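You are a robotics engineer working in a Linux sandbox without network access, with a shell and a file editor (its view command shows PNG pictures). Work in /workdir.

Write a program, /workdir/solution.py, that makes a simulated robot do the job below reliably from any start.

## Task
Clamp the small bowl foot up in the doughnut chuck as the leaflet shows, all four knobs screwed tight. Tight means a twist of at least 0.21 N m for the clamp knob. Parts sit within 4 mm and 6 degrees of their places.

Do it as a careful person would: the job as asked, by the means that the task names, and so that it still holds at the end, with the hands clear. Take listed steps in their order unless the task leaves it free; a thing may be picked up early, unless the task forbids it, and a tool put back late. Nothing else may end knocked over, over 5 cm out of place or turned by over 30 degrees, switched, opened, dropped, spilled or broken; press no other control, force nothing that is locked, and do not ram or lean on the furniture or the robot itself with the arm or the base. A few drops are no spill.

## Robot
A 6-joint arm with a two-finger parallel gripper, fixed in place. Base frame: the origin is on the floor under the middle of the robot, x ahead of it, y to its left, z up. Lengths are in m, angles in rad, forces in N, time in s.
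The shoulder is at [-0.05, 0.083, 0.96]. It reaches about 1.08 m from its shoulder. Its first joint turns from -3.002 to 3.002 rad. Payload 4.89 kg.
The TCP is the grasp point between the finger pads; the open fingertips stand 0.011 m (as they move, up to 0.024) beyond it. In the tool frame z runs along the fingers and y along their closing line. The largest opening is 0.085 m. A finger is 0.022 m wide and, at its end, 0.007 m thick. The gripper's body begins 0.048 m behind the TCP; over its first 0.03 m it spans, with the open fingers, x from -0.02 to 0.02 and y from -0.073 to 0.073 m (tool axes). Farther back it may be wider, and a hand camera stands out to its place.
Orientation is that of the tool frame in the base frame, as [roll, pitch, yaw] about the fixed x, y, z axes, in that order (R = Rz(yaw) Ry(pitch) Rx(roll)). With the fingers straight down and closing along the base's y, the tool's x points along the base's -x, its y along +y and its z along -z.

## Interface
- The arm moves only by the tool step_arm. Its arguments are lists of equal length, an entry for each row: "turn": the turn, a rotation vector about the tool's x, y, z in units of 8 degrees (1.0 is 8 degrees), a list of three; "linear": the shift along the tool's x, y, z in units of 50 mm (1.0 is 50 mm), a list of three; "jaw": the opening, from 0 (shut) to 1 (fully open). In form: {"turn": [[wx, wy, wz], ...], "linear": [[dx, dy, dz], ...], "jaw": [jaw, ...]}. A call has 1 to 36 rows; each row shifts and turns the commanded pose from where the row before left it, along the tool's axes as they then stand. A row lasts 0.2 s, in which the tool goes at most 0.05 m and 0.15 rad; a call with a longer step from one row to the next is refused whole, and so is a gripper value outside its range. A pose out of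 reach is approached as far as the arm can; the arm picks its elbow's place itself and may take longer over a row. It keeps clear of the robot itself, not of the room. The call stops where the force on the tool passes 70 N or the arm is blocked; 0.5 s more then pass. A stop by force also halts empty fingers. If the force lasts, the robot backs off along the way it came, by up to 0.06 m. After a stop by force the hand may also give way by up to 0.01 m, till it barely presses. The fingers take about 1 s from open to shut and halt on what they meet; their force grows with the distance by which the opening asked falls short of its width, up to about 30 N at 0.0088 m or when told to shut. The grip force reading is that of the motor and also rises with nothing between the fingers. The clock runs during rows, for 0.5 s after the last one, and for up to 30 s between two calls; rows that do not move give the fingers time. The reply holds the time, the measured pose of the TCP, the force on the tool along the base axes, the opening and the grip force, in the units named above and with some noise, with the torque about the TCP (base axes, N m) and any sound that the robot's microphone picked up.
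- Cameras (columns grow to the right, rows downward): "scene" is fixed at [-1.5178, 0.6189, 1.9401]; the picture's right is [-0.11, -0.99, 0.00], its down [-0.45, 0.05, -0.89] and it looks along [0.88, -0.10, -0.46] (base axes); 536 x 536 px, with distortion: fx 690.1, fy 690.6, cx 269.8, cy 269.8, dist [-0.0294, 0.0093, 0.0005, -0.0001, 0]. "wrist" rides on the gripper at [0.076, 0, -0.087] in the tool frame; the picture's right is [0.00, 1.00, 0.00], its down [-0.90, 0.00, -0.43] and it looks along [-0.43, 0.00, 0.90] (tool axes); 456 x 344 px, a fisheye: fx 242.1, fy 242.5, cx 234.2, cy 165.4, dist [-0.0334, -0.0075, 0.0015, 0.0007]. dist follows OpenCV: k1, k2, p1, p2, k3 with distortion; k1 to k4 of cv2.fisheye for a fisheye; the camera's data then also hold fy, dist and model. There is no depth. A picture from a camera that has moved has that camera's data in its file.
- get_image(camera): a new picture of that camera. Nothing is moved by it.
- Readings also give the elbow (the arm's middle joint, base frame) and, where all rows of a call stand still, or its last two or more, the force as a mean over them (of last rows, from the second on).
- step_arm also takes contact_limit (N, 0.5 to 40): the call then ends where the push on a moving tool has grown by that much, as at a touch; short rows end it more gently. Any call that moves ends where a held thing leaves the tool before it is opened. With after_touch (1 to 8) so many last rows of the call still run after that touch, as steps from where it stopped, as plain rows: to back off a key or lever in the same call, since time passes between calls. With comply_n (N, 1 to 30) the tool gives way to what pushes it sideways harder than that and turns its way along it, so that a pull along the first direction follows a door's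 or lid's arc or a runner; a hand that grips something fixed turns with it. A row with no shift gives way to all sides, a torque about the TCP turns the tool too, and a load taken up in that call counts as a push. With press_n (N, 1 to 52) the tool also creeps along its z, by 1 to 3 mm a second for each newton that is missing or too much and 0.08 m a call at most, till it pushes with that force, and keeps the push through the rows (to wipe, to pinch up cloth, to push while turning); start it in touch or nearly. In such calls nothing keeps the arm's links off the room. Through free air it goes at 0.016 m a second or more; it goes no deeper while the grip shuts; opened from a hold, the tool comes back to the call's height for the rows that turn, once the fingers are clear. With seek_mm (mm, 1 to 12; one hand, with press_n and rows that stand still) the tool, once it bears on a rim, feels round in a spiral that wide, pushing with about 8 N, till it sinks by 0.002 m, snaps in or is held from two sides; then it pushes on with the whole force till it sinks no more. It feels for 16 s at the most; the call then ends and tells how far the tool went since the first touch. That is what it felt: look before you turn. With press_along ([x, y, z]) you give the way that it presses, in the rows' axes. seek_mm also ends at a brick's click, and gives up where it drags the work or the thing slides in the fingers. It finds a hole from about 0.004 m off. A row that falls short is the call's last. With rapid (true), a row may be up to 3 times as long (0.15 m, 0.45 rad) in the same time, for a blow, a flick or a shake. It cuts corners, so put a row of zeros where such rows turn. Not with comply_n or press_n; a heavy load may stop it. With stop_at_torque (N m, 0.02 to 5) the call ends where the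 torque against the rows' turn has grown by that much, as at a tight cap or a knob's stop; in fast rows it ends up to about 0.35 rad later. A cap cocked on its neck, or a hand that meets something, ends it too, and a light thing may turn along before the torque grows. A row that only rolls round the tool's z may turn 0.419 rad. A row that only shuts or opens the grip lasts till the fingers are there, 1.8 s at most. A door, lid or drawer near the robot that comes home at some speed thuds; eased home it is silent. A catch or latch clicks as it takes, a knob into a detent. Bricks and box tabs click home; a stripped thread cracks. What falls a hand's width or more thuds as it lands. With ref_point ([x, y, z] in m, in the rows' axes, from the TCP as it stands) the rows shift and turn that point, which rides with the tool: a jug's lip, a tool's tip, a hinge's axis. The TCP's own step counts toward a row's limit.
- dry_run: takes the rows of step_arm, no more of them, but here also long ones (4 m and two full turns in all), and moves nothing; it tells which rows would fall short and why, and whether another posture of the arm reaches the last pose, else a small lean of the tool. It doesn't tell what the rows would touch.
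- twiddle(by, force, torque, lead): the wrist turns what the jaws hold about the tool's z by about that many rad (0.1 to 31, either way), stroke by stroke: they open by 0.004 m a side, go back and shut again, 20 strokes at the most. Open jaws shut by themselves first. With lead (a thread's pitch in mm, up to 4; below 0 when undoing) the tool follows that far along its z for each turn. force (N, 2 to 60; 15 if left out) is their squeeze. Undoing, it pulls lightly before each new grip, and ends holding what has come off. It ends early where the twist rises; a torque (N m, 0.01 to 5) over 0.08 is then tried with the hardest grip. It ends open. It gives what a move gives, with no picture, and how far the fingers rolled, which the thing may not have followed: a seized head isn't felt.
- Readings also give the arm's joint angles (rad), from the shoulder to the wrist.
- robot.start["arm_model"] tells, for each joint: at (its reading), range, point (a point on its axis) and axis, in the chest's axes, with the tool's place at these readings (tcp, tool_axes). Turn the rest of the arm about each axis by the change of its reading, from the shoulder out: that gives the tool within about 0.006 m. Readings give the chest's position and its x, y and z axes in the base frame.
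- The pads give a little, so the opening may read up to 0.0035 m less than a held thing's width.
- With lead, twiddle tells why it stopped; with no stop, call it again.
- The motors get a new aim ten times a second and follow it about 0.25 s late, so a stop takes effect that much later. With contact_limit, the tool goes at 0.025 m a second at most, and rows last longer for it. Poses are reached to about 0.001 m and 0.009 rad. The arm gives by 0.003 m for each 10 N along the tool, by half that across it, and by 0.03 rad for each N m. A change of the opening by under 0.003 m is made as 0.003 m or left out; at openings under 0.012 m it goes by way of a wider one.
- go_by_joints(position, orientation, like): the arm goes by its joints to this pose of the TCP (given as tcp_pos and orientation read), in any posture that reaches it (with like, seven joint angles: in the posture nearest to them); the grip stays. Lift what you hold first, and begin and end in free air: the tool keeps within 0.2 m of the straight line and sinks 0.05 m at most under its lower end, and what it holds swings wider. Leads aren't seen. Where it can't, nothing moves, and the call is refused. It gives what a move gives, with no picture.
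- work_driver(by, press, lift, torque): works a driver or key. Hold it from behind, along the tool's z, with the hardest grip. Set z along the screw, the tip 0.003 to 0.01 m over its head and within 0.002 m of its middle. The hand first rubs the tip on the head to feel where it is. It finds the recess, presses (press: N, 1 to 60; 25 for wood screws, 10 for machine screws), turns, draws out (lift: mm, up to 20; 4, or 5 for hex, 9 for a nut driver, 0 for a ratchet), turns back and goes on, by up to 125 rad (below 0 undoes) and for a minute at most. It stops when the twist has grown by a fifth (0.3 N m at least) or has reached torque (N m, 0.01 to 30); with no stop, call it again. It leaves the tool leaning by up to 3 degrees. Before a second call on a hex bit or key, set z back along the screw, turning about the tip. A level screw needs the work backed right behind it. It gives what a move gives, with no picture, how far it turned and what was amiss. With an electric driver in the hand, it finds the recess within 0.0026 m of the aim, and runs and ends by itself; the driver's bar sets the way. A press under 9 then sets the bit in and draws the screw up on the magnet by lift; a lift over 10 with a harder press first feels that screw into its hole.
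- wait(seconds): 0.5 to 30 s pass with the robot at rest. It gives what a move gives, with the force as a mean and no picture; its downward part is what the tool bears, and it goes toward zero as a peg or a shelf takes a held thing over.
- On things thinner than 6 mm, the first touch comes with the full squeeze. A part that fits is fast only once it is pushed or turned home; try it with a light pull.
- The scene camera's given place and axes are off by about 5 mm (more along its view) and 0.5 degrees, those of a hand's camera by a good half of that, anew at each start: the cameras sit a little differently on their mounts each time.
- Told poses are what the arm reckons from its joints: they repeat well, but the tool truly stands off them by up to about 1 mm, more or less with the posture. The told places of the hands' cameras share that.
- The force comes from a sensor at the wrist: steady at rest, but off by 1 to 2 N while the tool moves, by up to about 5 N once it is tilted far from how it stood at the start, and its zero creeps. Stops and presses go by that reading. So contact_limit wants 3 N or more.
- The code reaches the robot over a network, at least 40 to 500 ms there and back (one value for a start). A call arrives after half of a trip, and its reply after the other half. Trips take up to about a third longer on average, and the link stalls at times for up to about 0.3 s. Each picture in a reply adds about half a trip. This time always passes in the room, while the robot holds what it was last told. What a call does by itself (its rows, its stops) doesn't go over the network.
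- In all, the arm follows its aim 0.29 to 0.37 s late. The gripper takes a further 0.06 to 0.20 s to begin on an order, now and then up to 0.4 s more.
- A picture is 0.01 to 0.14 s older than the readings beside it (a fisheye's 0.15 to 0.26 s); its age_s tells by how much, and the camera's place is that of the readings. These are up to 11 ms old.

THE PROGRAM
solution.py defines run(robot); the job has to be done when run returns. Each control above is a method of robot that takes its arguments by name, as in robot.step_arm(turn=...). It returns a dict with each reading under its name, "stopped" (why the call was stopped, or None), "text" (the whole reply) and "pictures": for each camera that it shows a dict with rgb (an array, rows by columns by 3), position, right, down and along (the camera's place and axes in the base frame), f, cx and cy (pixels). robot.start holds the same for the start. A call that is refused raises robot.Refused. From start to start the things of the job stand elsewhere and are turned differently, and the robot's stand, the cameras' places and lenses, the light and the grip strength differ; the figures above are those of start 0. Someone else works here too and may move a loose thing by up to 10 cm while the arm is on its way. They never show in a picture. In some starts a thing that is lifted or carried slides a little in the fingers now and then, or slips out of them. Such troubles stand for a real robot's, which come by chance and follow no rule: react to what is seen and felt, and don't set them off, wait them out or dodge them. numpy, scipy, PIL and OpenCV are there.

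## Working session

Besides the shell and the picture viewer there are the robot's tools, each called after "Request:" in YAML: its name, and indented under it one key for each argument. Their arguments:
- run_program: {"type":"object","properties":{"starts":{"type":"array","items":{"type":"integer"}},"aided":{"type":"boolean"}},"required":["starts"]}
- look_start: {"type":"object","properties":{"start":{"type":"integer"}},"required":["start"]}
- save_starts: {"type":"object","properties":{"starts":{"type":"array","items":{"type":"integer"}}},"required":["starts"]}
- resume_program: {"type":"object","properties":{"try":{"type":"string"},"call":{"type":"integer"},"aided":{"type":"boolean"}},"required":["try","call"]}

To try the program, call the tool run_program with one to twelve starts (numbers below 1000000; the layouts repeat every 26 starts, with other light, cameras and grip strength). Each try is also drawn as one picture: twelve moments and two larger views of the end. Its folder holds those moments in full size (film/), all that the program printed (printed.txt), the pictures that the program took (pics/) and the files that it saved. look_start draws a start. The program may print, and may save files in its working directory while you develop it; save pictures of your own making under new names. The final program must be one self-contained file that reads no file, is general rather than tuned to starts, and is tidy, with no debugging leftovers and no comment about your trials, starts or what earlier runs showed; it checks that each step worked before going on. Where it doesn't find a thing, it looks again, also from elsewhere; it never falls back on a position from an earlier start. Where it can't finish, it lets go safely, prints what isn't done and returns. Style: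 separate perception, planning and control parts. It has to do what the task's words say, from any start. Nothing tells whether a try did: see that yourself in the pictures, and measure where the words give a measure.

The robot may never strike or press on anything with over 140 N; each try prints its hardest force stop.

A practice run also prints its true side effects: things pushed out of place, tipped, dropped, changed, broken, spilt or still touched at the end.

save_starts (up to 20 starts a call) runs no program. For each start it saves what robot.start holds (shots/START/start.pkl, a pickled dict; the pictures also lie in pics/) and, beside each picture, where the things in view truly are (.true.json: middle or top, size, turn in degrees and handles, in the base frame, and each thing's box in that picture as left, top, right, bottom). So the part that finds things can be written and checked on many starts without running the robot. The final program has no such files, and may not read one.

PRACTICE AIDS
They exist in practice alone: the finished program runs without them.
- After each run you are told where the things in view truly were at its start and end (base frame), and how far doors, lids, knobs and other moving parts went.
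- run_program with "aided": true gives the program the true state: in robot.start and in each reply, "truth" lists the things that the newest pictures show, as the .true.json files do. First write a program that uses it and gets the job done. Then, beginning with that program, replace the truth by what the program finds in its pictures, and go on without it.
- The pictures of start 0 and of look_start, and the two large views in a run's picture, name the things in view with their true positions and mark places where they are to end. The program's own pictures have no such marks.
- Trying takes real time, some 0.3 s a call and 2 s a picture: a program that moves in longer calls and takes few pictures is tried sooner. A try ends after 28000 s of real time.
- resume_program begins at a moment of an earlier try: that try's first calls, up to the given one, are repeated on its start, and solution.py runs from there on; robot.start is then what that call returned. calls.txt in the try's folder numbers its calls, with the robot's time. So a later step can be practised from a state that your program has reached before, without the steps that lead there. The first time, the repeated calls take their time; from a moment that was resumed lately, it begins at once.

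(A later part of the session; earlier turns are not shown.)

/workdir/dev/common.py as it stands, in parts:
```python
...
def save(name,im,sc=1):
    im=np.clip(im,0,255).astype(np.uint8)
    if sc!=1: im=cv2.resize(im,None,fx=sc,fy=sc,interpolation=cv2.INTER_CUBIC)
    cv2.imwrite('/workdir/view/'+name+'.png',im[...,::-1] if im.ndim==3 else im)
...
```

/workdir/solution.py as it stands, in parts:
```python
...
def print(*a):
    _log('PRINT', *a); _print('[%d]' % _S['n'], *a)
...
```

```bash
cd /workdir && cat src/50_job.py
```

```text
# --------------------------------------------------------------------- the job

class Job:
    """Takes the leaflet's steps in their order, checks each, and mends what goes wrong."""

    TORQUE = 0.32

    def __init__(self, robot):
        self.kinematics = Kinematics(robot.start)
        self.arm = arm = Arm(robot, self.kinematics)
        pictures, self.home = robot.start["pictures"], arm.pose
        self.first_views = [View(pictures["scene"]), View(pictures["wrist"], arm.mount, arm.pose, arm.gap)]
        self.scene = self.planner = self.overview = None
        self.load, self.last_seen = None, None

    def do(self):
        self.persist(self.survey, tries=3)
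        self.persist(self.clear_chuck_side, tries=8, needed=False)
        for kind in PARTS:
            self.persist(lambda: self.seat_all(kind))
        self.persist(self.check_knobs)
        self.stand_clear()

    def persist(self, step, tries=12, needed=True):
        for left in reversed(range(tries)):
            try:
                return step()
            except TROUBLES as trouble:
                if (needed and not left) or isinstance(trouble, Hopeless):
                    raise
                print(f"Trying again: {trouble}.")
                self.free_hand()

    # Looking

    def look(self):
        view = self.arm.look()
        view.screens = self.scene.screens()
        return view

    def sight_chuck(self):
        """Rough place of the chuck, from the first pictures or from turning the hand where it stood at first."""
        arm, home = self.arm, self.home
        views, self.first_views = self.first_views, []
        for swerve in (0, 0.9, -0.9, None):
            tinted = [(view, bench_tint(view)) for view in views]
            middle, score = max([spot_chuck(*pair) for pair in tinted if pair[1] is not None] + [(None, 0.0)],
                                key=lambda found: found[1])
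            if score > 0.3:
                return middle
            if swerve is not None:
                arm.travel(Pose.hand(home.p, bearing(home.p) + swerve, 0.3))
                views = [arm.look()]
        raise Trouble("the chuck is nowhere in sight")

    def survey(self):
        """Measures chuck and bench from several sides, and notes all that stands on the bench."""
        self.arm.mount[:] = 0
        arm, middle = self.arm, self.sight_chuck()
        arm.open_to(OPEN)
        arm.travel(Pose.hand(at_height(middle - 0.12 * heading(bearing(middle)), 1.1), bearing(middle)))
        first = arm.look()
        green = bench_tint(first)
        if green is None:
            raise Trouble("no bench in view")
        middle = spot_chuck(first, green)[0]
        yaw = bench_facing(first, green, middle)
        around, views = standing(at_height(middle, 0.0), yaw), []
        for place, swerve in (((0, -0.2, 1.0), 0), ((0.01, -0.02, 0.96), -1.2), ((0.03, 0, 0.94), 0),
                              ((0.01, 0.02, 0.96), 1.2), ((0, 0.2, 1.0), 0), ((0, 0.45, 1.0), 0)):
            arm.travel(self.kinematics.within_reach(Pose.hand(around.to_base(place), yaw + swerve)))
            views.append(arm.look())
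        chuck = measure_chuck(views[:5], middle, green)
        bench = measure_bench([first, *views[::2], views[-1]], green, chuck.p, yaw)
        self.scene = Scene(PartFinder(green), bench, chuck)
        self.planner, self.overview = Planner(self.kinematics, self.scene), views
        for view in views:
            view.screens = self.scene.screens()
        self.scene.update(views)
        self.scene.note_clutter(views)

    def look_from(self, pose):
        self.go(pose)
        self.arm.open_to(OPEN)
        return self.look()

    def likely_places(self, kind, points):
        """Middle of a search and weights for its points: round where a part was last seen, else the survey's gaps."""
        if self.last_seen is not None:
            return self.last_seen, 0.1 + np.exp(-np.sum((points - self.last_seen)[:, :2] ** 2, 1) / 0.15 ** 2)
        middle = np.mean([self.scene.chuck.p] + [thing.middle for thing in self.scene.loose_of(kind)], 0)
        gaps = np.prod([1 - view.shows(points) for view in self.overview], 0)
        return middle, (0.1 + gaps) / (0.2 + np.linalg.norm(points - middle, axis=1))

    def search(self, kind):
        """Looks from new places till none of this kind is missing; unless one fell, first only for upright ones."""
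        scene, followed = self.scene, []
        points, upright_only = scene.resting_places(kind), 0 if scene.fallen is kind else 8
        near, unseen = self.likely_places(kind, points)
        for count in range(24):
            if kind not in scene.missing():
                break
            view = self.look_from(self.planner.best_view(kind, self.overview[0], points, unseen))
            unseen *= 0.9 * 0.05 ** view.shows(points)
            scene.update([view])
            fresh = [lead for lead in (leads(kind, view, scene) if count >= upright_only else ())
                     if sum(lead.passes(point) < 0.02 for point in followed) <= count // 8]
            for lead in sorted(fresh[:4], key=lambda lead: apart(lead.point, near))[:2]:
                if kind in scene.missing():
                    followed.append(lead.point)
                    scene.examine(lead, [view] + [self.look_from(pose) for pose in self.planner.views_round(lead)])
            if count == 5:
                scene.fallen = None
        scene.fallen = None

    # Moving parts

    def go(self, pose):
        load = None
        if self.load:
            sunk = self.load.surface() - slack(self.load.kind) * UP @ pose.R
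            load = np.concatenate([self.load.surface(), sunk])
        try:
            self.arm.travel(*self.planner.space().route(self.arm.aim, pose, self.arm.gap, load)[1:])
        except Trouble:
            self.planner.failed.append(pose)
            raise

    def take(self, pick):
        """Looks at the part once more, grips it and lifts it clear."""
        arm, kind = self.arm, pick.thing.kind
        self.last_seen = pick.thing.middle
        self.go(pick.hover)
        arm.open_to(pick.width + OPENING)
        self.scene.update([self.look()], pick.thing.middle)
        pick = self.planner.adjusted(pick)
        if pick is None:
            raise Trouble(f"the {kind.name} is not where it was, or something has come in its way")
        arm.travel(pick.hover, step=0.01)
        self.scene.loose.remove(pick.thing)
        try:
            arm.reach_for(pick.grip.p)
            arm.shut_on(pick.width)
            self.load = in_fingers(Thing(kind, pick.frame), arm.pose, arm.gap)
            for pose in pick.exits[:-1]:
                arm.creep(pose.p, 15)
        except Trouble:
            self.back_out(pick)
            raise
        arm.travel(pick.exits[-1], step=0.02)
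        self.check_load()

    def back_out(self, pick):
        """After a pick that failed: leaves the part where it was, and goes back the way the hand came."""
        arm = self.arm
        if not self.load or arm.held_width:
            self.planner.failed.append(pick.hover)
        if arm.held_width:
            arm.feel(pick.grip.p - arm.aim.p, 15)
        self.scene.fallen = pick.thing.kind if self.load or arm.gap > 0.004 else None
        self.load = None
        arm.open_to(pick.width + OPENING)
        arm.travel(pick.hover, step=0.012)

    def check_load(self):
        """Measures anew how the part lies in the fingers."""
        match = self.scene.finder.fit_held(self.look(), self.load, slack(self.load.kind))
        if match.good:
            self.load = in_fingers(match.thing, self.arm.pose, self.arm.gap)

    def height_over(self, goal):
        return (self.arm.pose @ self.load.frame).p[2] - goal.p[2]

    def hover_over(self, goal, rise):
        self.arm.align((goal @ self.load.frame.inverse()).shifted(UP * rise), self.load.frame.p)

    def lower(self, goal, enough):
        """Lowers the part by feel; True if it came to rest no more than `enough` over the goal."""
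        for limit in (4, 6):
            touched = self.arm.feel(-UP * (self.height_over(goal) + 0.005), limit)
            if self.height_over(goal) < enough:
                return touched or self.arm.feel(-UP * 0.008)
        return False

    def bring(self, goals):
        """Carries the part to over the best of these frames, and returns that frame."""
        kind, held = self.load.kind, self.load.frame
        goal = self.planner.best_goal(self.planner.space(), kind, held, goals)
        if goal is None:
            raise Trouble(f"the hand has no room to put the {kind.name} down")
        self.go((goal @ held.inverse()).shifted(UP * self.planner.entry(kind, goal)))
        return goal

    def let_go(self, goal):
        arm, kind, hold = self.arm, self.load.kind, HOLDS[self.load.kind]
        rise = self.planner.entry(kind, goal) - self.height_over(goal)
        if goal.p[2] > CHUCK_Z - 0.005:
            arm.creep(arm.aim.p + hold.ease * UP, 15)
        gap, self.load, self.last_seen = grip_width(kind, self.load.frame) + hold.spare, None, goal.p
        arm.open_to(gap)
        arm.creep(arm.aim.p + rise * UP, 10)

    def set_down(self, goals):
        """Puts the part on the bench; unless it came down upright and where expected, it has to be looked for."""
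        kind, goal = self.load.kind, self.bring(goals)
        self.arm.feel(-UP * (self.height_over(goal) + 0.04))
        thing, as_expected = Thing(kind, goal), abs(self.height_over(goal)) < 0.004
        self.let_go(goal)
        if as_expected and thing.stands_on_bench:
            self.scene.loose.append(thing)
        else:
            self.scene.fallen = kind

    def free_hand(self):
        """After a trouble: whatever is still in the fingers goes back on the bench."""
        if self.load and self.arm.held_width:
            kind, place = self.load.kind, self.arm.pose.to_base(self.load.middle)
            for spot in self.planner.free_spots(self.planner.space(), kind, place):
                try:
                    return self.set_down([standing(spot, spin) for spin in SPINS])
                except Trouble as trouble:
                    print(f"While putting the {kind.name} down: {trouble}.")
                    if not self.arm.held_width:
                        break
            else:
                raise Hopeless(f"no place to put the {kind.name} down")
        if self.load:
            self.scene.fallen = self.load.kind
            self.last_seen, self.load = self.arm.pose.to_base(self.load.middle), None

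    # The leaflet's steps

    def clear_chuck_side(self):
        """Small parts that the growing stack would shut in are moved out beforehand."""
        for _ in range(8):
            for kind in self.scene.missing():
                self.search(kind)
            pick = self.planner.early_shift()
            if pick is None:
                return
            self.take(pick)
            self.set_down(pick.goals)

    def seat_all(self, kind):
        shifts = 0
        while True:
            self.search(kind)
            if not self.scene.free_seats(kind):
                return
            if not self.scene.loose_of(kind):
                raise Hopeless(f"a {kind.name} is nowhere to be seen")
            if self.scene.hanging(kind):
                self.nudge_home(self.scene.hanging(kind))
                continue
            pick = self.planner.next_pick(kind)
            if pick is None:
                self.last_seen = self.scene.loose_of(kind)[0].middle
                self.scene.forget(kind, self.last_seen)
                raise Trouble(f"the hand has no room to take the {kind.name}")
            shifts += not pick.seats_it
            if shifts > 8:
                raise Hopeless(f"the {kind.name} can't be brought to where it can be taken")
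            self.take(pick)
            if pick.seats_it:
                self.seat(self.bring(pick.goals))
            else:
                self.set_down(pick.goals)

    def seat(self, goal):
        """Fits the held part onto its seat, which it hangs over, and checks the result."""
        kind = self.load.kind
        entry = self.planner.entry(kind, goal)
        for _ in range(4):
            self.check_load()
            self.hover_over(goal, entry)
            if self.insert(goal):
                break
            self.arm.creep(self.arm.aim.p + UP * (entry - self.height_over(goal)), 15)
        else:
            raise Trouble(f"the {kind.name} does not go onto its seat")
        if kind is KNOB:
            self.load, self.last_seen = None, goal.p
            self.tighten(goal.p, THREAD)
        else:
            self.let_go(goal)
        self.confirm(Thing(kind, goal))

    def insert(self, goal):
        """Lowers the part onto its seat, feeling round if it lands on a pin or stud; True if it went on."""
        arm, kind = self.arm, self.load.kind
        for second in (False, True):
            if kind is KNOB:
                self.lower(goal, THREAD + 0.004)
                if arm.feel(UP * 0.005, 5):
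                    return True
            elif self.lower(goal, HOLDS[kind].drop + 0.006 + slack(kind) * (kind is SLEEVE)):
                if kind is SLEEVE and self.height_over(goal) > 0.003:
                    # It may stand on the rim pad's edge; drawn outward against its stud, it goes by.
                    arm.creep(arm.aim.p + 0.001 * UP + 0.0015 * unit(goal.p - self.scene.chuck.p), 15)
                    arm.feel(-0.014 * UP, 6)
                return True
            if second or kind not in (BLOCK, SLEEVE, KNOB):
                return False
            arm.seek()

    def nudge_home(self, thing):
        """With no room for a finger inside it, a hanging ring is drawn onto its seat from above."""
        arm, seat = self.arm, self.scene.free_seats(thing.kind)[0]
        self.go(self.planner.plan_nudge(thing, seat))
        self.scene.loose.remove(thing)
        self.scene.fallen, self.last_seen = thing.kind, seat
        arm.open_to(0.0)
        arm.feel(-0.05 * UP, 3)
        arm.wipe(at_height(seat - thing.frame.p, 0.0))
        arm.creep(at_height(arm.aim.p, seat[2] + 0.09), 15)
        arm.open_to(OPEN)
        self.confirm(Thing(thing.kind, standing(seat)))

    def tighten(self, seat, rise):
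        """Screws down the knob between the fingers, which stands so far over its seat."""
        arm, tool_z = self.arm, seat[2] + HOLDS[KNOB].tips + finger_reach(HOLDS[KNOB].width)
        for angle in (3, 20, 20, 20, 20, 20):
            rolled, tight = arm.screw(angle, self.TORQUE, LEAD)
            rise = max(rise - rolled * LEAD / (2 * np.pi), 0.0)
            if tight:
                break
            arm.align(Pose.hand(at_height(seat, tool_z + rise), arm.pose.yaw), np.zeros(3))
        arm.creep(arm.aim.p + 0.03 * UP, 10)
        if not tight:
            raise Trouble("the knob does not get tight")

    def press_collar(self, seat):
        """Presses on the collar on both sides of the bowl's foot; True if its top lies at the right height."""
        arm, gap = self.arm, 0.056
        flush = Pose.hand(seat + UP * (COLLAR.height + finger_reach(gap)), arm.pose.yaw)
        arm.open_to(gap)
        arm.travel(flush.shifted(0.03 * UP))
        arm.feel(-0.036 * UP)
        if arm.pose.p[2] > flush.p[2] + 0.003:
            arm.seek()
        miss = arm.pose.p[2] - flush.p[2]
        arm.creep(arm.aim.p + 0.035 * UP, 15)
        return abs(miss) < 0.004

    def confirm(self, thing):
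        """Checks that a part that was let go sits on its seat; block and sleeves were felt to go onto pin and studs."""
        if thing.kind is COLLAR:
            sits = self.press_collar(thing.frame.p)
        elif thing.kind in (BLOCK, SLEEVE):
            sits = True
        else:
            match = self.scene.finder.fit_free([self.look()], thing)
            sits = match.good and self.scene.is_on_seat(match.thing)
        if not sits:
            self.scene.fallen = thing.kind
            raise Trouble(f"the {thing.kind.name} does not sit on its seat")
        self.scene.seated.append(thing)

    def check_knobs(self):
        """Once all are on, each knob is tried again, crosswise."""
        scene, hold = self.scene, HOLDS[KNOB]
        self.seat_all(KNOB)
        for seat in scene.chuck.to_base(SEATS[KNOB])[[0, 2, 1, 3]]:
            knob = min(scene.seated, key=lambda thing: np.linalg.norm(thing.frame.p - seat))
            grip = Pose.hand(at_height(seat, knob.frame.p[2] + hold.tips + finger_reach(hold.width)), scene.bench.yaw)
            self.go(grip.shifted(0.03 * UP))
            self.arm.open_to(hold.width + hold.spare)
            scene.seated.remove(knob)
            self.last_seen = seat
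            self.arm.creep(grip.p, 6)
            self.tighten(seat, knob.frame.p[2] - seat[2])
            self.confirm(Thing(KNOB, standing(seat)))

    def stand_clear(self):
        bench = self.scene.bench
        self.go(Pose.hand(bench.frame.to_base([-0.12, 0.1, 0.32]), bench.yaw))

    def give_up(self):
        """Puts down what is held, where it is if nowhere else, and takes the hand away."""
        try:
            self.free_hand()
        except TROUBLES:
            self.arm.feel(-UP * (self.arm.pose.p[2] - BENCH_Z))
            self.load = None
            self.arm.open_to(self.arm.gap + OPENING)
        if self.scene:
            self.stand_clear()

    def left_to_do(self):
        kinds = [kind for kind in PARTS if self.scene is None or self.scene.free_seats(kind)]
        return ", ".join(kind.name for kind in kinds) or "the last check of the knobs"


def run(robot):
    job = Job(robot)
    try:
        job.do()
        print("Done: the bowl is clamped and all four knobs are tight.")
    except TROUBLES as trouble:
        print(f"Stopped: {trouble}. Not done: {job.left_to_do()}.")
        with suppress(*TROUBLES):
            job.give_up()
```

```bash
cd /workdir && cat src/40_arm.py; cat dev/resume.py; cat dev/hook.py; tail -60 runs/047_start10416/printed.txt
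```

```text
# --------------------------------------------------------------------- control

class Arm:
    """Moves the tool; keeps track of the pose last commanded and of whether the fingers hold something."""

    ROWS = 36

    def __init__(self, robot, kinematics):
        self.robot, self.kinematics = robot, kinematics
        self.mount, self.held_width = np.zeros(6), 0.0
        self._read(robot.start)
        self.aim, self.jaw = self.pose, min(self.gap / OPEN, 1.0)

    def _read(self, reply):
        self.pose = Pose(np.array(reply["tcp_pos"]), Rotation.from_euler("xyz", reply["orientation"]).as_matrix())
        self.gap, self.stopped = reply["finger_gap"], reply["stopped"] or ""

    def _call(self, control, **arguments):
        try:
            reply = control(**arguments)
        except self.robot.Refused as refusal:
            raise Trouble(f"a move was refused ({refusal})") from refusal
        self._read(reply)
        return reply

    def _rows(self, poses, **options):
        turns, shifts, last = [], [], self.aim
        for pose in poses:
            turns.append((turn_vector(last.R.T @ pose.R) / np.radians(8)).tolist())
            shifts.append((last.to_tool(pose.p) / 0.05).tolist())
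            last = pose
        self._call(self.robot.step_arm, turn=turns, linear=shifts, jaw=[self.jaw] * len(poses), **options)
        self.aim = self.pose if self.stopped else last
        if self.held_width and (self.gap < self.held_width / 3 or "left the tool" in self.stopped):
            self.held_width = 0.0
            raise Slipped("the part left the fingers")

    def _follow(self, poses):
        """Through these poses in free air, and at rest in the last."""
        poses = poses + [poses[-1]] * 2
        for first in range(0, len(poses), self.ROWS):
            self._rows(poses[first:first + self.ROWS])
            if self.stopped:
                raise Trouble(f"the arm was {self.stopped}")
        # In free air the tool stands within one motor step of what was commanded.
        shift, twist = self.pose.p - self.aim.p, turn_vector(self.pose.R @ self.aim.R.T)
        self.aim = Pose(self.pose.p - np.clip(shift, -0.0007, 0.0007),
                        turn(twist - np.clip(twist, -0.006, 0.006)) @ self.aim.R)

    def travel(self, *corners, step=0.028):
        for way in (corners, corners[-1:]):
            self._follow(self.kinematics.through([self.aim, *way], step) or [self.aim])
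            if self.pose.near(corners[-1], 0.003, 0.03):
                return
        raise Trouble("the arm fell short of its pose")

    def align(self, pose, point):
        """Goes to a near pose, and trims till this point of the tool frame stands plumb over its place."""
        self.travel(pose, step=0.01)
        for _ in range(3):
            miss = at_height(pose.to_base(point) - self.pose.to_base(point), 0.0)
            if np.linalg.norm(miss) < 0.0006:
                return
            self._follow([self.aim.shifted(0.7 * miss)])

    def feel(self, shift, limit=4.0):
        """Straight along `shift` till the tool touches something; True if it did."""
        start, count = self.aim, int(np.clip(np.ceil(np.linalg.norm(shift) / 0.004), 1, self.ROWS))
        self._rows([start.shifted(shift * (row + 1) / count) for row in range(count)], contact_limit=limit)
        if "row's line" in self.stopped:
            self.aim = start.shifted(unit(shift) * (unit(shift) @ (self.pose.p - start.p)))
        return bool(self.stopped)

    def creep(self, place, limit):
        """Straight to a place where there may be little room; a touch on the way is a trouble."""
        if np.linalg.norm(place - self.aim.p) > 0.0004 and self.feel(place - self.aim.p, limit):
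            raise Trouble("the hand touched something on its way")

    def reach_for(self, place):
        """Like `creep`, but the fingertips may brush what the part stands on at the very end."""
        way = place - self.aim.p
        if self.feel(way, 6):
            if np.linalg.norm(place - self.pose.p) > 0.003:
                raise Trouble("the hand touched something on its way")
            self._follow([self.aim.shifted(-0.001 * unit(way))])

    def seek(self):
        """Presses down lightly and feels round for the hole or peg that the held part should meet."""
        self._rows([self.aim] * 2, press_n=8, seek_mm=4, press_along=(-UP @ self.aim.R).tolist())
        self.aim = self.pose

    def wipe(self, shift):
        """Presses down lightly while it draws the fingertips along `shift`, and for a while after."""
        self._rows([self.aim.shifted(shift * min(row / 12, 1)) for row in range(1, 25)], press_n=5)
        self.aim = self.pose

    def open_to(self, gap):
        self.held_width, self.jaw = 0.0, min(gap / OPEN, 1.0)
        if abs(self.gap - gap) > 0.001:
            self._rows([self.aim] * 3)

    def shut_on(self, width):
        self.jaw = 0.0
        self._rows([self.aim] * 3)
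        if not -0.005 < self.gap - width < 0.003:
            raise Trouble(f"the fingers shut to {self.gap * 1000:.0f} mm instead of {width * 1000:.0f} mm")
        self.held_width = self.gap

    def screw(self, angle, torque, lead):
        """Turns what is between the fingers; returns the angle rolled and whether the torque was reached."""
        reply = self._call(self.robot.twiddle, by=angle, force=15, torque=torque, lead=lead * 1000)
        self.aim, self.held_width, self.jaw = self.pose, 0.0, min(self.gap / OPEN, 1.0)
        if "shut on nothing" in reply["text"]:
            raise Slipped("the knob left the fingers")
        return abs(reply.get("fingers rolled", 0.0)), "rose to the torque" in reply["text"]

    def look(self):
        picture = self.robot.get_image(camera="wrist")["pictures"]["wrist"]
        return View(picture, self.mount, self.pose, self.gap)

def _resume(robot):
    d = pickle.load(open('/workdir/runs/%s/shots.pkl' % _FROM[0], 'rb')); c = d['scene']; B = c['bench']; s = d['shots'][_FROM[1]]
    th = lambda t: Thing(PARTS[t[0]], Pose(t[1], t[2]))
    j = Job.__new__(Job); _S['job'] = j
    j.kinematics = Kinematics(d['model']); j.arm = Arm(robot, j.kinematics); j.arm.mount[:] = d['mount']
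    j.scene = S = Scene(PartFinder(c['green']), Bench(Pose(B[0], B[1]), *B[2:]), Pose(*c['chuck'])); S.clutter = c['clutter']
    S.seated = [th(t) for t in s['seated']]; S.loose = [th(t) for t in s['loose']]
    j.planner = Planner(j.kinematics, S); j.load = None; j.last_seen = S.chuck.p; j.overview = [j.look()]
    S.fallen = (S.missing() or [None])[0]
    try:
        j.persist(j.clear_chuck_side, tries=3, needed=False)
        for kind in PARTS: j.persist(lambda: j.seat_all(kind), tries=4); print('seated', kind.name); kind is _FROM[2] and 1 / 0
    except (ZeroDivisionError, Trouble) as t: print('end', t)
_run = _resume
_FROM = ('046_start10416', 10, BLOCK)


import pickle, sys, time
np.set_printoptions(precision=4, suppress=True, linewidth=250)
_run, _LOG, _SHOTS, _S = run, [], [], {}
_WORD = {BLOCK: 'block', PAD: 'pad', BOWL: 'bowl', COLLAR: 'collar', SLEEVE: 'stop sleeve', RING: 'clamp ring', KNOB: 'clamp knob'}
def _log(*a): _LOG.append('%3d %6.1f ' % (_S['n'], _S['t']) + ' '.join(str(x) for x in a))
def _pk(t): return (PARTS.index(t.kind), t.frame.p, t.frame.R)
class _R:
    def __init__(s, r): s.r, s.start, s.Refused = r, r.start, r.Refused
    def __getattr__(s, name):
        def f(**k):
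            rep = getattr(s.r, name)(**k); _S['n'] += 1; _S['t'] = rep.get('time_s', _S['t']); _S['rep'] = rep
            if name != 'get_image':
                o = {a: b for a, b in k.items() if a not in ('turn', 'linear', 'jaw', 'press_along')}
                _log('  ', name[:4], len(k.get('jaw', [])), o or '', np.array(rep['tcp_pos']), 'gap %.4f' % rep['finger_gap'], 'F', np.round(rep['ft_force'], 1), (rep['stopped'] or '')[8:75],
                     ('M %s ' % rep['moment'] + ' '.join(rep['text'].split('elbow')[-1][28:260].split())) if name == 'twiddle' or 'seek_mm' in k else '', rep.get('sound', ''), rep.get('sounds', ''))
            return rep
        return f
def _truth(kind, p):
    T = [t for t in _S.get('truth') or [] if _WORD[kind] in t['name']]
    if not T: return ''
    t = min(T, key=lambda t: np.linalg.norm(p - t['centre']))
    return 'fit-true %s tilt %s yaw %s' % (np.round((p - t['centre']) * 1000, 1), t['tilt'], t['yaw'])
def _wrap(cls, name, after=None, before=None):
    f = getattr(cls, name)
    def g(s, *a, **k):
        if before: before(s, *a)
        r = f(s, *a, **k)
        if after: after(s, r, *a)
        return r
    setattr(cls, name, g)
def _shot(s, v):
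    rep = _S['rep']; _S['truth'] = rep.get('truth'); pic = dict(rep['pictures']['wrist']); pic['rgb'] = cv2.imencode('.png', pic['rgb'])[1]
    fr = sys._getframe(2); tag = [f.f_code.co_name for f in (fr, fr.f_back, fr.f_back.f_back) if f.f_code.co_name not in ('look', 'look_from')][0]
    j = _S['job']
    _SHOTS.append(dict(n=_S['n'], tag=tag, pic=pic, p=s.pose.p, R=s.pose.R, gap=s.gap, truth=rep.get('truth'), load=j.load and _pk(j.load),
                       seated=j.scene and [_pk(t) for t in j.scene.seated], loose=j.scene and [_pk(t) for t in j.scene.loose]))
    _log('LOOK', len(_SHOTS) - 1, tag)
_wrap(Arm, 'look', _shot)
def _m(m): return 'hits %d share %.2f tilt %.1f yaw %.1f %s' % (m.hits, m.share, np.degrees(m.thing.tilt), np.degrees(bearing(m.thing.frame.R[:, 0])), _truth(m.thing.kind, m.thing.middle))
_wrap(PartFinder, 'fit_held', lambda s, m, v, load, sl: _log('HELD', load.kind.name, 'moved', np.round((v.tool.to_tool(m.thing.middle) - load.middle) * 1000, 1), _m(m)))
_wrap(PartFinder, 'fit_free', lambda s, m, v, t: _log('SEATED', t.kind.name, 'off', np.round((m.thing.middle - t.middle) * 1000, 1), _m(m)))
_wrap(Job, 'take', before=lambda s, p: _log('TAKE', p.thing.kind.name, np.round(s.scene.bench.frame.to_tool(p.thing.middle), 3), 'tilt %.0f lean %.0f yaw %.0f seats %s cost %.4f' % (np.degrees(p.thing.tilt), np.degrees(p.lean), np.degrees(wrap(p.grip.yaw - s.scene.bench.yaw)), p.seats_it, p.cost)))
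_wrap(Planner, 'adjusted', lambda s, r, p: _log('ADJ', r and np.round((r.grip.p - p.grip.p) * 1000, 1), _truth(p.thing.kind, p.thing.middle)))
_wrap(Job, 'lower', lambda s, r, g, e: _log('LOWER', r, '%.1f mm' % (1000 * s.height_over(g))))
_wrap(Job, 'survey', lambda s, r: _log('SURVEY', s.scene.chuck.p, s.arm.mount, 'missing', [k.name for k in s.scene.missing()]))
_wrap(Scene, 'examine', before=lambda s, l, v: _log('LEAD', l.kind.name, np.round(s.bench.frame.to_tool(l.point), 3), len(v)))
_wrap(Traces, 'part', lambda s, m: _log('TRACES', m and _m(m), m and np.round(s.scene.bench.frame.to_tool(m.thing.middle), 3), m and 'fill %.2f' % s.fill(m.thing.middle, m.thing.frame.R[:, 2])))
_wrap(Job, 'press_collar', lambda s, r, seat: _log('PRESS', r, '%.1f' % (1000 * (s.arm.pose.p[2] - 0.035 - seat[2] - 0.008 - finger_reach(0.056)))))
_print = print
def print(*a):
    _log('PRINT', *a); _print('[%d]' % _S['n'], *a)
def run(robot):
    _S.update(n=0, t=0); init = Job.__init__
    def init2(s, r): init(s, r); _S['job'] = s
    Job.__init__ = init2; t0 = time.process_time()
    try: _run(_R(robot))
    finally:
        j = _S['job']; sc = j.scene
        _print('calls', _S['n'], 'pics', len(_SHOTS), 'cpu %.0f' % (time.process_time() - t0))
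        open('log.txt', 'w').write('\n'.join(_LOG) + '\n')
        pickle.dump(dict(shots=_SHOTS, mount=j.arm.mount, model={k: robot.start[k] for k in ('arm_model', 'chest position')},
                         scene=sc and dict(green=sc.finder.bench, chuck=(sc.chuck.p, sc.chuck.R), bench=(sc.bench.frame.p, sc.bench.frame.R, sc.bench.low, sc.bench.high, sc.bench.cards), clutter=sc.clutter)), open('shots.pkl', 'wb'))
_travel0 = Arm.travel
def _travel(s, *c, **k):
    try: return _travel0(s, *c, **k)
    except Trouble as t:
        if 'fell short' in str(t):
            _log('SHORT', s.pose.p - c[-1].p, turn_vector(c[-1].R.T @ s.pose.R), 'want', c[-1].p, c[-1].R.ravel(), ' '.join(_S['rep']['text'].split()))
            if _S.get('halt'): raise Hopeless('halt')
        raise
Arm.travel = _travel
[21] Trying again: the hand touched something on its way.
[30] Trying again: the hand touched something on its way.
[42] Trying again: the hand touched something on its way.
[56] seated centring block
[56] end division by zero
calls 56 pics 12 cpu 34
```

```bash
cd /workdir && cat runs/047_start10416/log.txt | cut -c1-220; cat runs/047_start10416/calls.txt | head -70 | cut -c1-160; sed -n 1,60p src/10_camera.py; cat src/12_bench.py
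```

```text
  1    0.0 LOOK 0 _resume
  1    0.0 TAKE clamp knob [-0.037  0.105  0.009] tilt 0 lean 12 yaw -75 seats False cost 0.0019
  2   77.2    step 36  [0.4635 0.5061 0.8511] gap 0.0851 F [-0.4 -0.8 -0.6]    
  3   78.5    step 3  [0.4631 0.5063 0.8366] gap 0.0851 F [-0.1 -0.7  0.3]    
  4   80.5    step 3  [0.4631 0.5062 0.8366] gap 0.0439 F [ 0.  -0.9  0.3]    
  5   80.5 LOOK 1 take
  5   80.5 ADJ [ 0.4 -0.3  0. ] 
  6   82.6    step 3  [0.4631 0.5063 0.8367] gap 0.0439 F [ 0.2 -0.7  0.1]    
  7   86.9    step 18 {'contact_limit': 6} [0.4763 0.4993 0.7681] gap 0.0439 F [-0.7 -0.4 -0.6]    
  8   88.7    step 3  [0.4763 0.4994 0.7684] gap 0.0320 F [-0.3 -0.7  0. ]    
  9   90.2    step 4 {'contact_limit': 15} [0.4761 0.4993 0.7801] gap 0.0320 F [ 0. -1. -1.]    
 10   92.1    step 6 {'contact_limit': 15} [0.4585 0.5073 0.78  ] gap 0.0320 F [ 0.1 -1.3 -0.9]    
 11   93.9    step 5  [0.4584 0.5071 0.8382] gap 0.0320 F [-0.5 -0.9 -1.1]    
 12   93.9 LOOK 2 check_load
 12   93.9 HELD clamp knob moved [-0.2 -0.  -0.8] hits 34 share 0.85 tilt 0.0 yaw -0.0 
 13   99.3    step 22  [0.408  0.4599 0.8003] gap 0.0320 F [-0.5 -0.2 -0.1]    
 14  102.2    step 19 {'contact_limit': 4.0} [0.408  0.4598 0.7681] gap 0.0320 F [-0.2  0.5  0. ] in row 11: the force on the tool changed by as much as was asked; t   
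 15  103.7    step 3  [0.408  0.4598 0.7681] gap 0.0439 F [ 0.2  0.5 -0.3]    
 16  106.2    step 9 {'contact_limit': 10} [0.4074 0.4599 0.7994] gap 0.0439 F [-0.9  0.9 -0.9]    
 16  106.2 TAKE clamp knob [ 0.098 -0.003  0.009] tilt 0 lean 12 yaw 0 seats False cost 0.0165
 17  118.7    step 21  [0.6755 0.5315 0.8359] gap 0.0439 F [-1.9 -2.   0.7]    
 18  118.7 LOOK 3 take
 18  118.7 ADJ [0. 0. 0.] 
 19  120.7    step 3  [0.6756 0.5314 0.8364] gap 0.0439 F [-2.3 -2.8  1.8]    
 20  123.4    step 18 {'contact_limit': 6} [0.6713 0.5275 0.8072] gap 0.0439 F [-1.4 -2.1  1. ] in row 10: the force on the tool changed by as much as was asked; t   
 21  125.1    step 5  [0.6751 0.5323 0.8349] gap 0.0439 F [-0.6 -1.5 -0.2]    
 21  125.1 PRINT Trying again: the hand touched something on its way.
 22  132.8    step 34  [0.6324 0.5785 0.9376] gap 0.0439 F [ 0.4 -0.7  0. ]    
 23  134.7    step 3  [0.6324 0.5784 0.9376] gap 0.0848 F [ 0.4 -0.7  0.1]    
 24  134.7 LOOK 4 search
 24  134.7 LEAD clamp knob [ 0.1   -0.002  0.01 ] 1
 24  134.7 TRACES hits 48 share 0.91 tilt 0.0 yaw -1.7  [ 0.098 -0.003  0.009] fill 0.22
 24  134.7 TAKE clamp knob [ 0.098 -0.003  0.009] tilt 0 lean 12 yaw -2 seats False cost 0.0382
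 25  153.0    step 33  [0.6761 0.5316 0.8358] gap 0.0848 F [-1.2 -2.9  0.9]    
 26  155.0    step 3  [0.6764 0.5315 0.8362] gap 0.0439 F [-1.3 -1.9  0.8]    
 27  155.0 LOOK 5 take
 27  155.0 ADJ [0. 0. 0.] 
 28  157.0    step 3  [0.6764 0.5314 0.8362] gap 0.0439 F [-1.2 -2.2  0.4]    
 29  160.2    step 18 {'contact_limit': 6} [0.6699 0.5259 0.7958] gap 0.0439 F [-2.8 -2.6  0.2] in row 13: the force on the tool changed by as much as was asked; t   
 30  162.2    step 6  [0.676  0.5315 0.8352] gap 0.0439 F [-1.4 -2.5 -0.4]    
 30  162.2 PRINT Trying again: the hand touched something on its way.
 31  169.6    step 33  [0.6325 0.5781 0.9379] gap 0.0439 F [-0.2 -1.7 -0.7]    
 32  171.6    step 3  [0.6325 0.5781 0.9379] gap 0.0851 F [ 0.  -1.5 -0.5]    
 33  171.6 LOOK 6 search
 34  180.4    step 36  [0.65   0.527  0.9381] gap 0.0851 F [-0.1 -1.4 -0.5]    
 35  183.9    step 14  [0.6521 0.5218 0.8648] gap 0.0851 F [-0.2 -0.9 -0.3]    
 36  183.9 LOOK 7 search
 36  183.9 LEAD clamp knob [ 0.1   -0.003  0.01 ] 2
 36  183.9 TRACES hits 85 share 0.97 tilt 0.0 yaw 6.8  [ 0.098 -0.003  0.009] fill 0.35
 36  183.9 TAKE clamp knob [ 0.098 -0.003  0.009] tilt 0 lean 12 yaw -8 seats False cost 0.0666
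 37  200.3    step 24  [0.6785 0.5295 0.8355] gap 0.0851 F [-0.8 -2.3  0.7]    
 38  202.2    step 3  [0.6782 0.5293 0.8353] gap 0.0432 F [-1.  -1.9  0.6]    
 39  202.2 LOOK 8 take
 39  202.2 ADJ [0. 0. 0.] 
 40  204.2    step 3  [0.6782 0.5293 0.8353] gap 0.0432 F [-0.8 -2.1  0.5]    
 41  207.1    step 18 {'contact_limit': 6} [0.6726 0.5242 0.801 ] gap 0.0432 F [-2.3 -1.9  0.6] in row 12: the force on the tool changed by as much as was asked; t   
 42  209.1    step 6  [0.6788 0.5294 0.8362] gap 0.0432 F [-1.1 -2.7  0. ]    
 42  209.1 PRINT Trying again: the hand touched something on its way.
 42  209.1 TAKE centring block [ 0.184 -0.305  0.02 ] tilt 0 lean 24 yaw -45 seats True cost 0.0087
 43  214.8    step 23  [0.8961 0.3617 0.8604] gap 0.0432 F [-0.2 -0.1 -0.9]    
 44  214.8 LOOK 9 take
 44  214.8 ADJ [-1.   0.9  0. ] 
 45  216.9    step 3  [0.8953 0.3629 0.8605] gap 0.0432 F [ 0.2 -0.6 -0.5]    
 46  221.2    step 18 {'contact_limit': 6} [0.9244 0.3618 0.7969] gap 0.0432 F [-0.3 -0.1 -0.6]    
 47  223.0    step 3  [0.9243 0.3618 0.797 ] gap 0.0320 F [-0.2  0.4  0. ]    
 48  224.9    step 6 {'contact_limit': 15} [0.9243 0.3618 0.8163] gap 0.0320 F [-0.2  0.  -2.3]    
 49  226.7    step 5  [0.9247 0.362  0.866 ] gap 0.0320 F [ 0.3 -0.6 -2.2]    
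 50  226.7 LOOK 10 check_load
 50  226.7 HELD centring block moved [-1.1  0.1  0.7] hits 28 share 0.97 tilt 0.0 yaw -0.0 
 51  231.8    step 20  [0.5808 0.4418 0.9559] gap 0.0320 F [-0.1  0.2 -0.4]    
 52  231.8 LOOK 11 check_load
 52  231.8 HELD centring block moved [0.  0.2 0. ] hits 26 share 0.90 tilt 0.3 yaw 44.8 
 53  233.4    step 3  [0.5808 0.4417 0.9559] gap 0.0320 F [-0.1  0.4 -0.6]    
 54  239.7    step 27 {'contact_limit': 4} [0.5811 0.442  0.853 ] gap 0.0320 F [-0.4  1.3  0.3] in row 27: the force on the tool changed by as much as was asked; t   
 54  239.7 LOWER True -0.1 mm
 55  241.2    step 3  [0.5811 0.442  0.853 ] gap 0.0436 F [-0.1  1.1  0.3]    
 56  247.2    step 26 {'contact_limit': 10} [0.5811 0.4418 0.9557] gap 0.0436 F [-0.7  1.4 -0.1]    
 56  247.2 PRINT seated centring block
 56  247.2 PRINT end division by zero
1 4.7 s step_arm
2 4.8 s get_image
3 8.4 s step_arm
4 8.5 s get_image
5 12.5 s step_arm
6 12.7 s get_image
7 16.7 s step_arm
8 16.8 s get_image
9 20.9 s step_arm
10 21.0 s get_image
11 25.0 s step_arm
12 25.1 s get_image
13 28.1 s step_arm
14 28.3 s get_image
15 39.8 s step_arm
16 41.8 s step_arm
17 41.9 s get_image
18 43.8 s step_arm
19 48.1 s step_arm
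20 50.2 s step_arm
21 52.2 s step_arm
22 54.5 s step_arm
23 59.0 s step_arm
24 60.9 s step_arm
25 61.0 s get_image
26 67.8 s step_arm
27 67.9 s get_image
28 68.1 s get_image
29 77.2 s step_arm
30 78.5 s step_arm
31 80.5 s step_arm
32 80.6 s get_image
33 82.6 s step_arm
34 86.9 s step_arm
35 88.7 s step_arm
36 90.2 s step_arm
37 92.1 s step_arm
38 93.9 s step_arm
39 94.0 s get_image
40 99.3 s step_arm
41 102.2 s step_arm
42 103.7 s step_arm
43 106.2 s step_arm
44 118.7 s step_arm
45 118.8 s get_image
46 120.7 s step_arm
47 123.4 s step_arm
48 125.1 s step_arm
49 132.8 s step_arm
50 134.7 s step_arm
51 134.8 s get_image
52 153.0 s step_arm
53 155.0 s step_arm
54 155.1 s get_image
55 157.0 s step_arm
56 160.2 s step_arm
57 162.2 s step_arm
58 169.6 s step_arm
59 171.6 s step_arm
60 171.7 s get_image
61 180.4 s step_arm
62 183.9 s step_arm
63 184.0 s get_image
64 200.3 s step_arm
65 202.2 s step_arm
66 202.3 s get_image
67 204.2 s step_arm
68 207.1 s step_arm
69 209.1 s step_arm
70 214.8 s step_arm


# ------------------------------------------------------------------ perception

CAMERA, CAMERA_AXIS, OPEN = np.array([0.076, 0.0, -0.087]), np.array([-0.43, 0.0, 0.9]), 0.085


def finger_reach(gap):
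    """How far the fingertips stand beyond the TCP; they swing on parallel links."""
    return np.sqrt(0.0572 ** 2 - (gap / 2 - 0.0049) ** 2) - 0.0318


def hand_boxes(gap):
    """The gripper as boxes (low corner, high corner) in the tool frame."""
    tip, half = finger_reach(gap), gap / 2
    boxes = [((-0.020, -0.045, -0.098), (0.020, 0.045, -0.050))]
    for x, y0, y1, z0, z1 in ((0.011, half, half + 0.009, tip - 0.005, tip),
                              (0.011, half, half + 0.014, tip - 0.039, tip - 0.005),
                              (0.014, half - 0.002, half + 0.031, -0.050, tip - 0.039),
                              (0.020, max(half - 0.012, 0.009), half + 0.012, -0.050, tip - 0.050),
                              (0.011, 0.045, max(0.066, half + 0.031), -0.085, -0.042)):
        boxes += [((-x, y0, z0), (x, y1, z1)), ((-x, -y1, z0), (x, -y0, z1))]
    return np.array(boxes)


def tint(rgb):
    """Log red/green, log blue/green and log green: a colour cast only shifts these."""
    logs = np.log(np.maximum(rgb, 0) + 4.0)
    return np.stack([logs[..., 0] - logs[..., 1], logs[..., 2] - logs[..., 1], logs[..., 1]], -1)


def in_sight(points, eye, screens):
    """Which points are not hidden from the eye by any of these level discs (middle, radius)."""
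    to_eye, clear = eye - points, np.ones(points.shape[:-1], bool)
    for middle, radius in screens:
        rise = middle[2] - points[..., 2]
        crossing = points[..., :2] + to_eye[..., :2] * (rise / to_eye[..., 2])[..., None]
        clear &= (rise < 0.002) | (np.sum((crossing - middle[:2]) ** 2, -1) > (radius + 0.002) ** 2)
    return clear


def look_up(image, spots):
    """An image's values between its pixels; 0 outside it."""
    flat = spots.reshape(-1, 2).astype(np.float32)
    values = cv2.remap(image, np.resize(flat, (len(flat) // 1024 + 1, 1024, 2)), None, cv2.INTER_LINEAR)
    return values.reshape(-1, *image.shape[2:])[:len(flat)].reshape(*spots.shape[:-1], *image.shape[2:])


class View:
    """A picture with its camera.

    `mount` corrects the camera's told place and axes. `screens` are level discs
    (middle, radius) that are known to hide what lies behind them.
    """

    def __init__(self, picture, mount=None, tool=None, gap=None):
        self.rgb, self.screens = picture["rgb"].astype(np.float32), []
        self.mount = np.zeros(6) if mount is None else mount
        self.tool, self.gap = tool, gap
        # Taken from the tool's pose, a hand camera's place agrees best with where the fingers are.


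def likeness(shade, material, spread, darkest=-0.6):
    """0 to 1: how well tints (as differences from the bench's) match a material."""
    miss = np.sum((shade[..., :2] - material[:2]) ** 2, -1)
    return np.exp(-miss / (2 * spread ** 2)) * (shade[..., 2] > material[2] + darkest)


def bench_tint(view):
    """Tint of the bench top: the greenest large patch at bench height within the arm's reach."""
    points = Grid(np.zeros(3), 1.1, 1.1, 0.006).points(BENCH_Z)
    colours, seen = view.sample(points)
    tints = tint(cv2.blur(colours, (3, 3)))
    tints = tints[ndimage.binary_erosion(seen) & (tints[..., 2] > 3.7) & (tints[..., 1] < 0.05)
                  & (np.linalg.norm(points[..., :2], axis=-1) > 0.35)]
    if len(tints) < 500:
        return None
    warmth = tints[:, 0] + 0.5 * tints[:, 1]
    middle = np.median(tints[warmth <= np.percentile(warmth, 12)], 0)
    for _ in range(6):
        miss = np.linalg.norm(tints[:, :2] - middle[:2], axis=1)
        middle = np.median(tints[miss <= max(0.04, miss.min())], 0)
    return middle


def spot_chuck(view, bench):
    """Rough middle of the whole wooden disc that is the chuck, and a score from 0 to 1."""
    grid = Grid(np.zeros(3), 1.15, 1.15, 0.005)
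    points = grid.points(CHUCK_Z)
    colours, seen = view.sample(points)
    wood = likeness(tint(cv2.blur(colours, (3, 3))) - bench, WOOD, 0.09) * seen
    score = (0.5 * grid.ring_mean(wood, 0.04, CHUCK_RADIUS) + 0.5 * grid.ring_mean(wood, 0, 0.035)
             - 0.7 * grid.ring_mean(wood, CHUCK_RADIUS + 0.005, CHUCK_RADIUS + 0.03))
    score[np.abs(np.linalg.norm(points[..., :2], axis=-1) - 0.7) > 0.35] = 0
    best = np.unravel_index(score.argmax(), score.shape)
    return points[best], float(score[best])


def bare_bench(view, bench, grid):
    """Cells in which a view shows bare bench."""
    colours, seen = view.sample(grid.points(BENCH_Z))
    shade = tint(cv2.blur(colours, (3, 3))) - bench
    return seen & (np.linalg.norm(shade[..., :2], axis=-1) < 0.06) & (np.abs(shade[..., 2] + 0.3) < 0.7)


def plain_bench(view, bench, grid):
    """Cells near the camera that look like the bench round them, whose tint drifts with the light."""
    points = grid.points(BENCH_Z)
    colours, seen = view.sample(points)
    shade = tint(cv2.blur(colours, (3, 3))) - bench
    green = seen & (np.linalg.norm(shade[..., :2], axis=-1) < 0.1)
    around = grid.ring_mean(shade * green[..., None], 0, 0.04) / (grid.ring_mean(green, 0, 0.04)[..., None] + 0.01)
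    near = np.linalg.norm(points - view.place, axis=-1) < 0.6
    return green & near & (np.linalg.norm((shade - around) * [1, 1, 0.1], axis=-1) < 0.06)


def large_patches(mask, least):
    """The patches of a mask that are not thin and have at least so many cells."""
    labels, _ = ndimage.label(ndimage.binary_opening(mask, iterations=2))
    return (labels > 0) & (np.bincount(labels.ravel()) >= least)[labels]


def bench_cells(views, bench, grid):
    """Cells of bare bench, in patches that reach to near the grid's middle."""
    bare = large_patches(np.any([bare_bench(view, bench, grid) for view in views], 0), 0.01 / grid.cell ** 2)
    labels, _ = ndimage.label(bare)
    near = np.linalg.norm(grid.points(0.0) - grid.middle, axis=-1) < 0.25
    if not (bare & near).any():
        raise Trouble("no bench in view")
    return np.isin(labels, labels[bare & near])


def bench_facing(view, bench, chuck):
    """Yaw that looks straight across the bench: square to its edge on the robot's side."""
    grid = Grid(chuck, 0.6, 0.6, 0.005)
    cells = np.argwhere(bench_cells([view], bench, grid))
    points = grid.point(cells, 0.0)
    yaws = bearing(chuck) + np.radians(np.arange(-50, 50, 0.5))
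    depths = points @ heading(yaws).T
    fronts = np.percentile(depths, 0.2, axis=0)
    return yaws[np.argmax(np.sum(depths < fronts + 0.02, axis=0))]


@dataclass
class Bench:
    """The bench top, in a frame whose x runs across it, away from the robot.

    Walls are taken to stand at its back and at its ends. `cards` holds the
    leaflets that lean on it, each as (foot's x, right end's y, left end's y).
    """
    frame: Pose
    low: np.ndarray
    high: np.ndarray
    cards: list

    @property
    def yaw(self):
        return bearing(self.frame.R[:, 0])

    def room_at(self, points):
        """How far points lie inside the bench's open top."""
        flat = self.frame.to_tool(points)[..., :2]
        room = np.minimum(flat - self.low, self.high - flat).min(-1)
        for foot, right, left in self.cards:
            outside = np.stack([foot - flat[..., 0], right - flat[..., 1], flat[..., 1] - left])
            room = np.minimum(room, outside.max(0))
        return room


def measure_bench(views, bench, chuck, yaw):
    grid = Grid(chuck, 0.45, 1.0, 0.005, yaw)
    frame, points = standing(at_height(chuck, BENCH_Z), yaw), grid.points(BENCH_Z)
    flat = frame.to_tool(points)[..., :2]
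    bare = bench_cells(views, bench, grid)
    low, high = np.percentile(flat[bare], [0.1, 99.9], axis=0)
    paper = np.any([seen & (likeness(tint(cv2.blur(colours, (2, 2))) - bench, PAPER, 0.035) > 0.4)
                    for colours, seen in (view.sample(points) for view in views)], 0)
    paper &= ~bare & np.all((flat > low + 0.02) & (flat < high - 0.04), -1)
    labels, count = ndimage.label(large_patches(ndimage.binary_closing(paper, np.ones((3, 9))), 60))
    cards = []
    for label in range(1, count + 1):
        patch = labels == label
        columns = np.flatnonzero(patch.any(0))
        nearest = flat[patch.argmax(0)[columns], columns]
        foot = np.percentile(nearest[:, 0], 30)
        along = nearest[nearest[:, 0] < foot + 0.02, 1]
        if np.ptp(along) > 0.12:
            cards.append((foot - 0.005, along.min(), along.max()))
    return Bench(frame, low, high, cards)
```

```bash
cd /workdir && cat dev/build.py && cat > dev/peek.py <<'EOF'

def run(robot):
    from PIL import Image
    def shot(n):
        for c in ('scene', 'wrist'):
            r = robot.get_image(camera=c); Image.fromarray(r['pictures'][c]['rgb']).save('peek_%s_%d.png' % (c, n))
        r = robot.wait(seconds=1.0); print(n, r['tcp_pos'], r['orientation'], r['ft_force'], r['moment'], r['joint angles'])
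    shot(0)
    for i in range(1, 12):
        r = robot.step_arm(turn=[[0,0,0]]*3, linear=[[0,0,0.08],[0,0,0],[0,0,0]], jaw=[0.0439/0.085]*3)
        print(i, np.round(r['tcp_pos'], 4), r['ft_force'], r['moment'], r['stopped'])
        if np.linalg.norm(r['ft_force']) > 12: break
    shot(1)
EOF
python3 dev/build.py dev/peek.py && tail -20 solution.py
```

```text
import glob,sys
def source(extra=()):
    return ''.join(open(f).read() for f in sorted(glob.glob('/workdir/src/*.py'))+list(extra))
if __name__=='__main__':
    open('/workdir/solution.py','w').write(source(sys.argv[1:]))
    try:
        job.do()
        print("Done: the bowl is clamped and all four knobs are tight.")
    except TROUBLES as trouble:
        print(f"Stopped: {trouble}. Not done: {job.left_to_do()}.")
        with suppress(*TROUBLES):
            job.give_up()

def run(robot):
    from PIL import Image
    def shot(n):
        for c in ('scene', 'wrist'):
            r = robot.get_image(camera=c); Image.fromarray(r['pictures'][c]['rgb']).save('peek_%s_%d.png' % (c, n))
        r = robot.wait(seconds=1.0); print(n, r['tcp_pos'], r['orientation'], r['ft_force'], r['moment'], r['joint angles'])
    shot(0)
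    for i in range(1, 12):
        r = robot.step_arm(turn=[[0,0,0]]*3, linear=[[0,0,0.08],[0,0,0],[0,0,0]], jaw=[0.0439/0.085]*3)
        print(i, np.round(r['tcp_pos'], 4), r['ft_force'], r['moment'], r['stopped'])
        if np.linalg.norm(r['ft_force']) > 12: break
    shot(1)
```

Request:
resume_program:
  try: "047_start10416"
  call: 46

```text
start 10416: the program ran to its end; ended at 140 s after 17 calls; force stops 0; side effects: chuck leaflet is still touched; picture: runs/048_start10416/film.png
truly, at the start (base frame, m): centring block middle [0.931, 0.362, 0.76], turned -71.0 degrees; rim pad middle [0.294, 0.826, 0.744], turned 66.0 degrees; small tenoned bowl middle [0.606, 0.257, 0.77], turned -50.0 degrees; cork collar middle [0.16, 0.708, 0.744], turned -164.0 degrees; clamp ring middle [0.397, 0.625, 0.746], turned -30.0 degrees; stop sleeve middle [0.686, 0.177, 0.771], turned -39.0 degrees; stop sleeve middle [0.723, 0.111, 0.771], turned -94.0 degrees; stop sleeve middle [0.796, 0.386, 0.771], turned -81.0 degrees; stop sleeve middle [0.735, 0.185, 0.771], turned 170.0 degrees; clamp knob middle [0.485, 0.495, 0.749], turned 150.0 degrees; clamp knob middle [0.461, 0.367, 0.749], turned -79.0 degrees; clamp knob middle [0.269, 0.519, 0.749], turned 126.0 degrees; shaft guide middle [0.091, 0.822, 0.744], turned -45.0 degrees; mill spring middle [0.027, 0.843, 0.748], turned -45.0 degrees; ring burr middle [-0.005, 0.896, 0.749], turned -45.0 degrees; brass spacer middle [0.098, 0.899, 0.744], turned -45.0 degrees
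truly, at the end (base frame, m): centring block middle [0.931, 0.362, 0.76], turned -71.0 degrees; rim pad middle [0.294, 0.826, 0.744], turned 66.0 degrees; small tenoned bowl middle [0.606, 0.257, 0.77], turned -50.0 degrees; cork collar middle [0.16, 0.708, 0.744], turned -164.0 degrees; clamp ring middle [0.397, 0.625, 0.746], turned -30.0 degrees; stop sleeve middle [0.686, 0.177, 0.771], turned -39.0 degrees; stop sleeve middle [0.723, 0.111, 0.771], turned -94.0 degrees; stop sleeve middle [0.796, 0.386, 0.771], turned -81.0 degrees; stop sleeve middle [0.735, 0.185, 0.771], turned 170.0 degrees; clamp knob middle [0.657, 0.514, 0.749], turned -63.0 degrees; clamp knob middle [0.415, 0.467, 0.749], turned -135.0 degrees; clamp knob middle [0.461, 0.367, 0.749], turned -79.0 degrees; clamp knob middle [0.269, 0.519, 0.749], turned 126.0 degrees; doughnut chuck leaflet middle [0.707, 0.622, 0.887], turned -45.0 degrees
0 [0.6756, 0.5315, 0.8364] [3.138, -0.206, -2.356] [-2.4, -2.7, 1.8] [0.38, -0.3, 0.02] [0.56, 1.056, 0.0, 0.71, 1.564, 1.614, -0.222]
1 [0.6749 0.5314 0.8329] [-1.8, -2.7, 2.6] [0.39, -0.25, -0.02] None
2 [0.6741 0.5307 0.8281] [-1.1, -2.3, 1.4] [0.28, -0.11, -0.03] None
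3 [0.6743 0.5307 0.8249] [-1.7, -2.6, 3.1] [0.38, -0.23, -0.02] None
4 [0.6734 0.5297 0.8206] [-2.4, -3.3, 2.9] [0.46, -0.34, -0.01] None
5 [0.6722 0.5286 0.817 ] [-2.5, -2.4, 2.5] [0.35, -0.35, 0.0] None
6 [0.6713 0.5278 0.8128] [-1.4, -2.6, 1.9] [0.35, -0.14, -0.02] None
7 [0.6715 0.5282 0.8104] [-2.5, -2.9, 2.7] [0.39, -0.31, -0.01] None
8 [0.6708 0.527  0.8058] [-2.5, -3.3, 3.3] [0.47, -0.35, -0.03] None
9 [0.67   0.5263 0.8021] [-3.1, -3.3, 3.8] [0.47, -0.42, 0.0] None
10 [0.6703 0.5265 0.7988] [-2.7, -4.4, 5.1] [0.59, -0.42, -0.06] None
11 [0.6694 0.5254 0.7951] [-3.5, -4.2, 5.3] [0.59, -0.5, -0.02] None
1 [0.6694, 0.5253, 0.795] [3.138, -0.194, -2.356] [-3.3, -4.2, 5.2] [0.6, -0.47, -0.04] [0.557, 1.052, 0.0, 0.829, 1.691, 1.611, -0.225]
```

```bash
cd /workdir && ls runs/048_start10416 runs/048_start10416/film && python3 -c "
from PIL import Image
a=Image.open('runs/048_start10416/peek_scene_0.png'); b=Image.open('runs/048_start10416/peek_wrist_0.png')
print(a.size)
c=Image.new('RGB',(1072+456,1072)); c.paste(a.resize((1072,1072),Image.LANCZOS),(0,0)); c.paste(b,(1072,0)); c.save('view/p.png')"
```

```text
runs/048_start10416:
calls.txt
film
film.png
peek_scene_0.png
peek_scene_1.png
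peek_wrist_0.png
peek_wrist_1.png
pics
printed.txt
solution.py

runs/048_start10416/film:
00_68s.png
01_77s.png
02_83s.png
03_89s.png
04_94s.png
05_99s.png
06_119s.png
07_121s.png
08_128s.png
09_135s.png
10_138s.png
11_140s.png
(536, 536)
```

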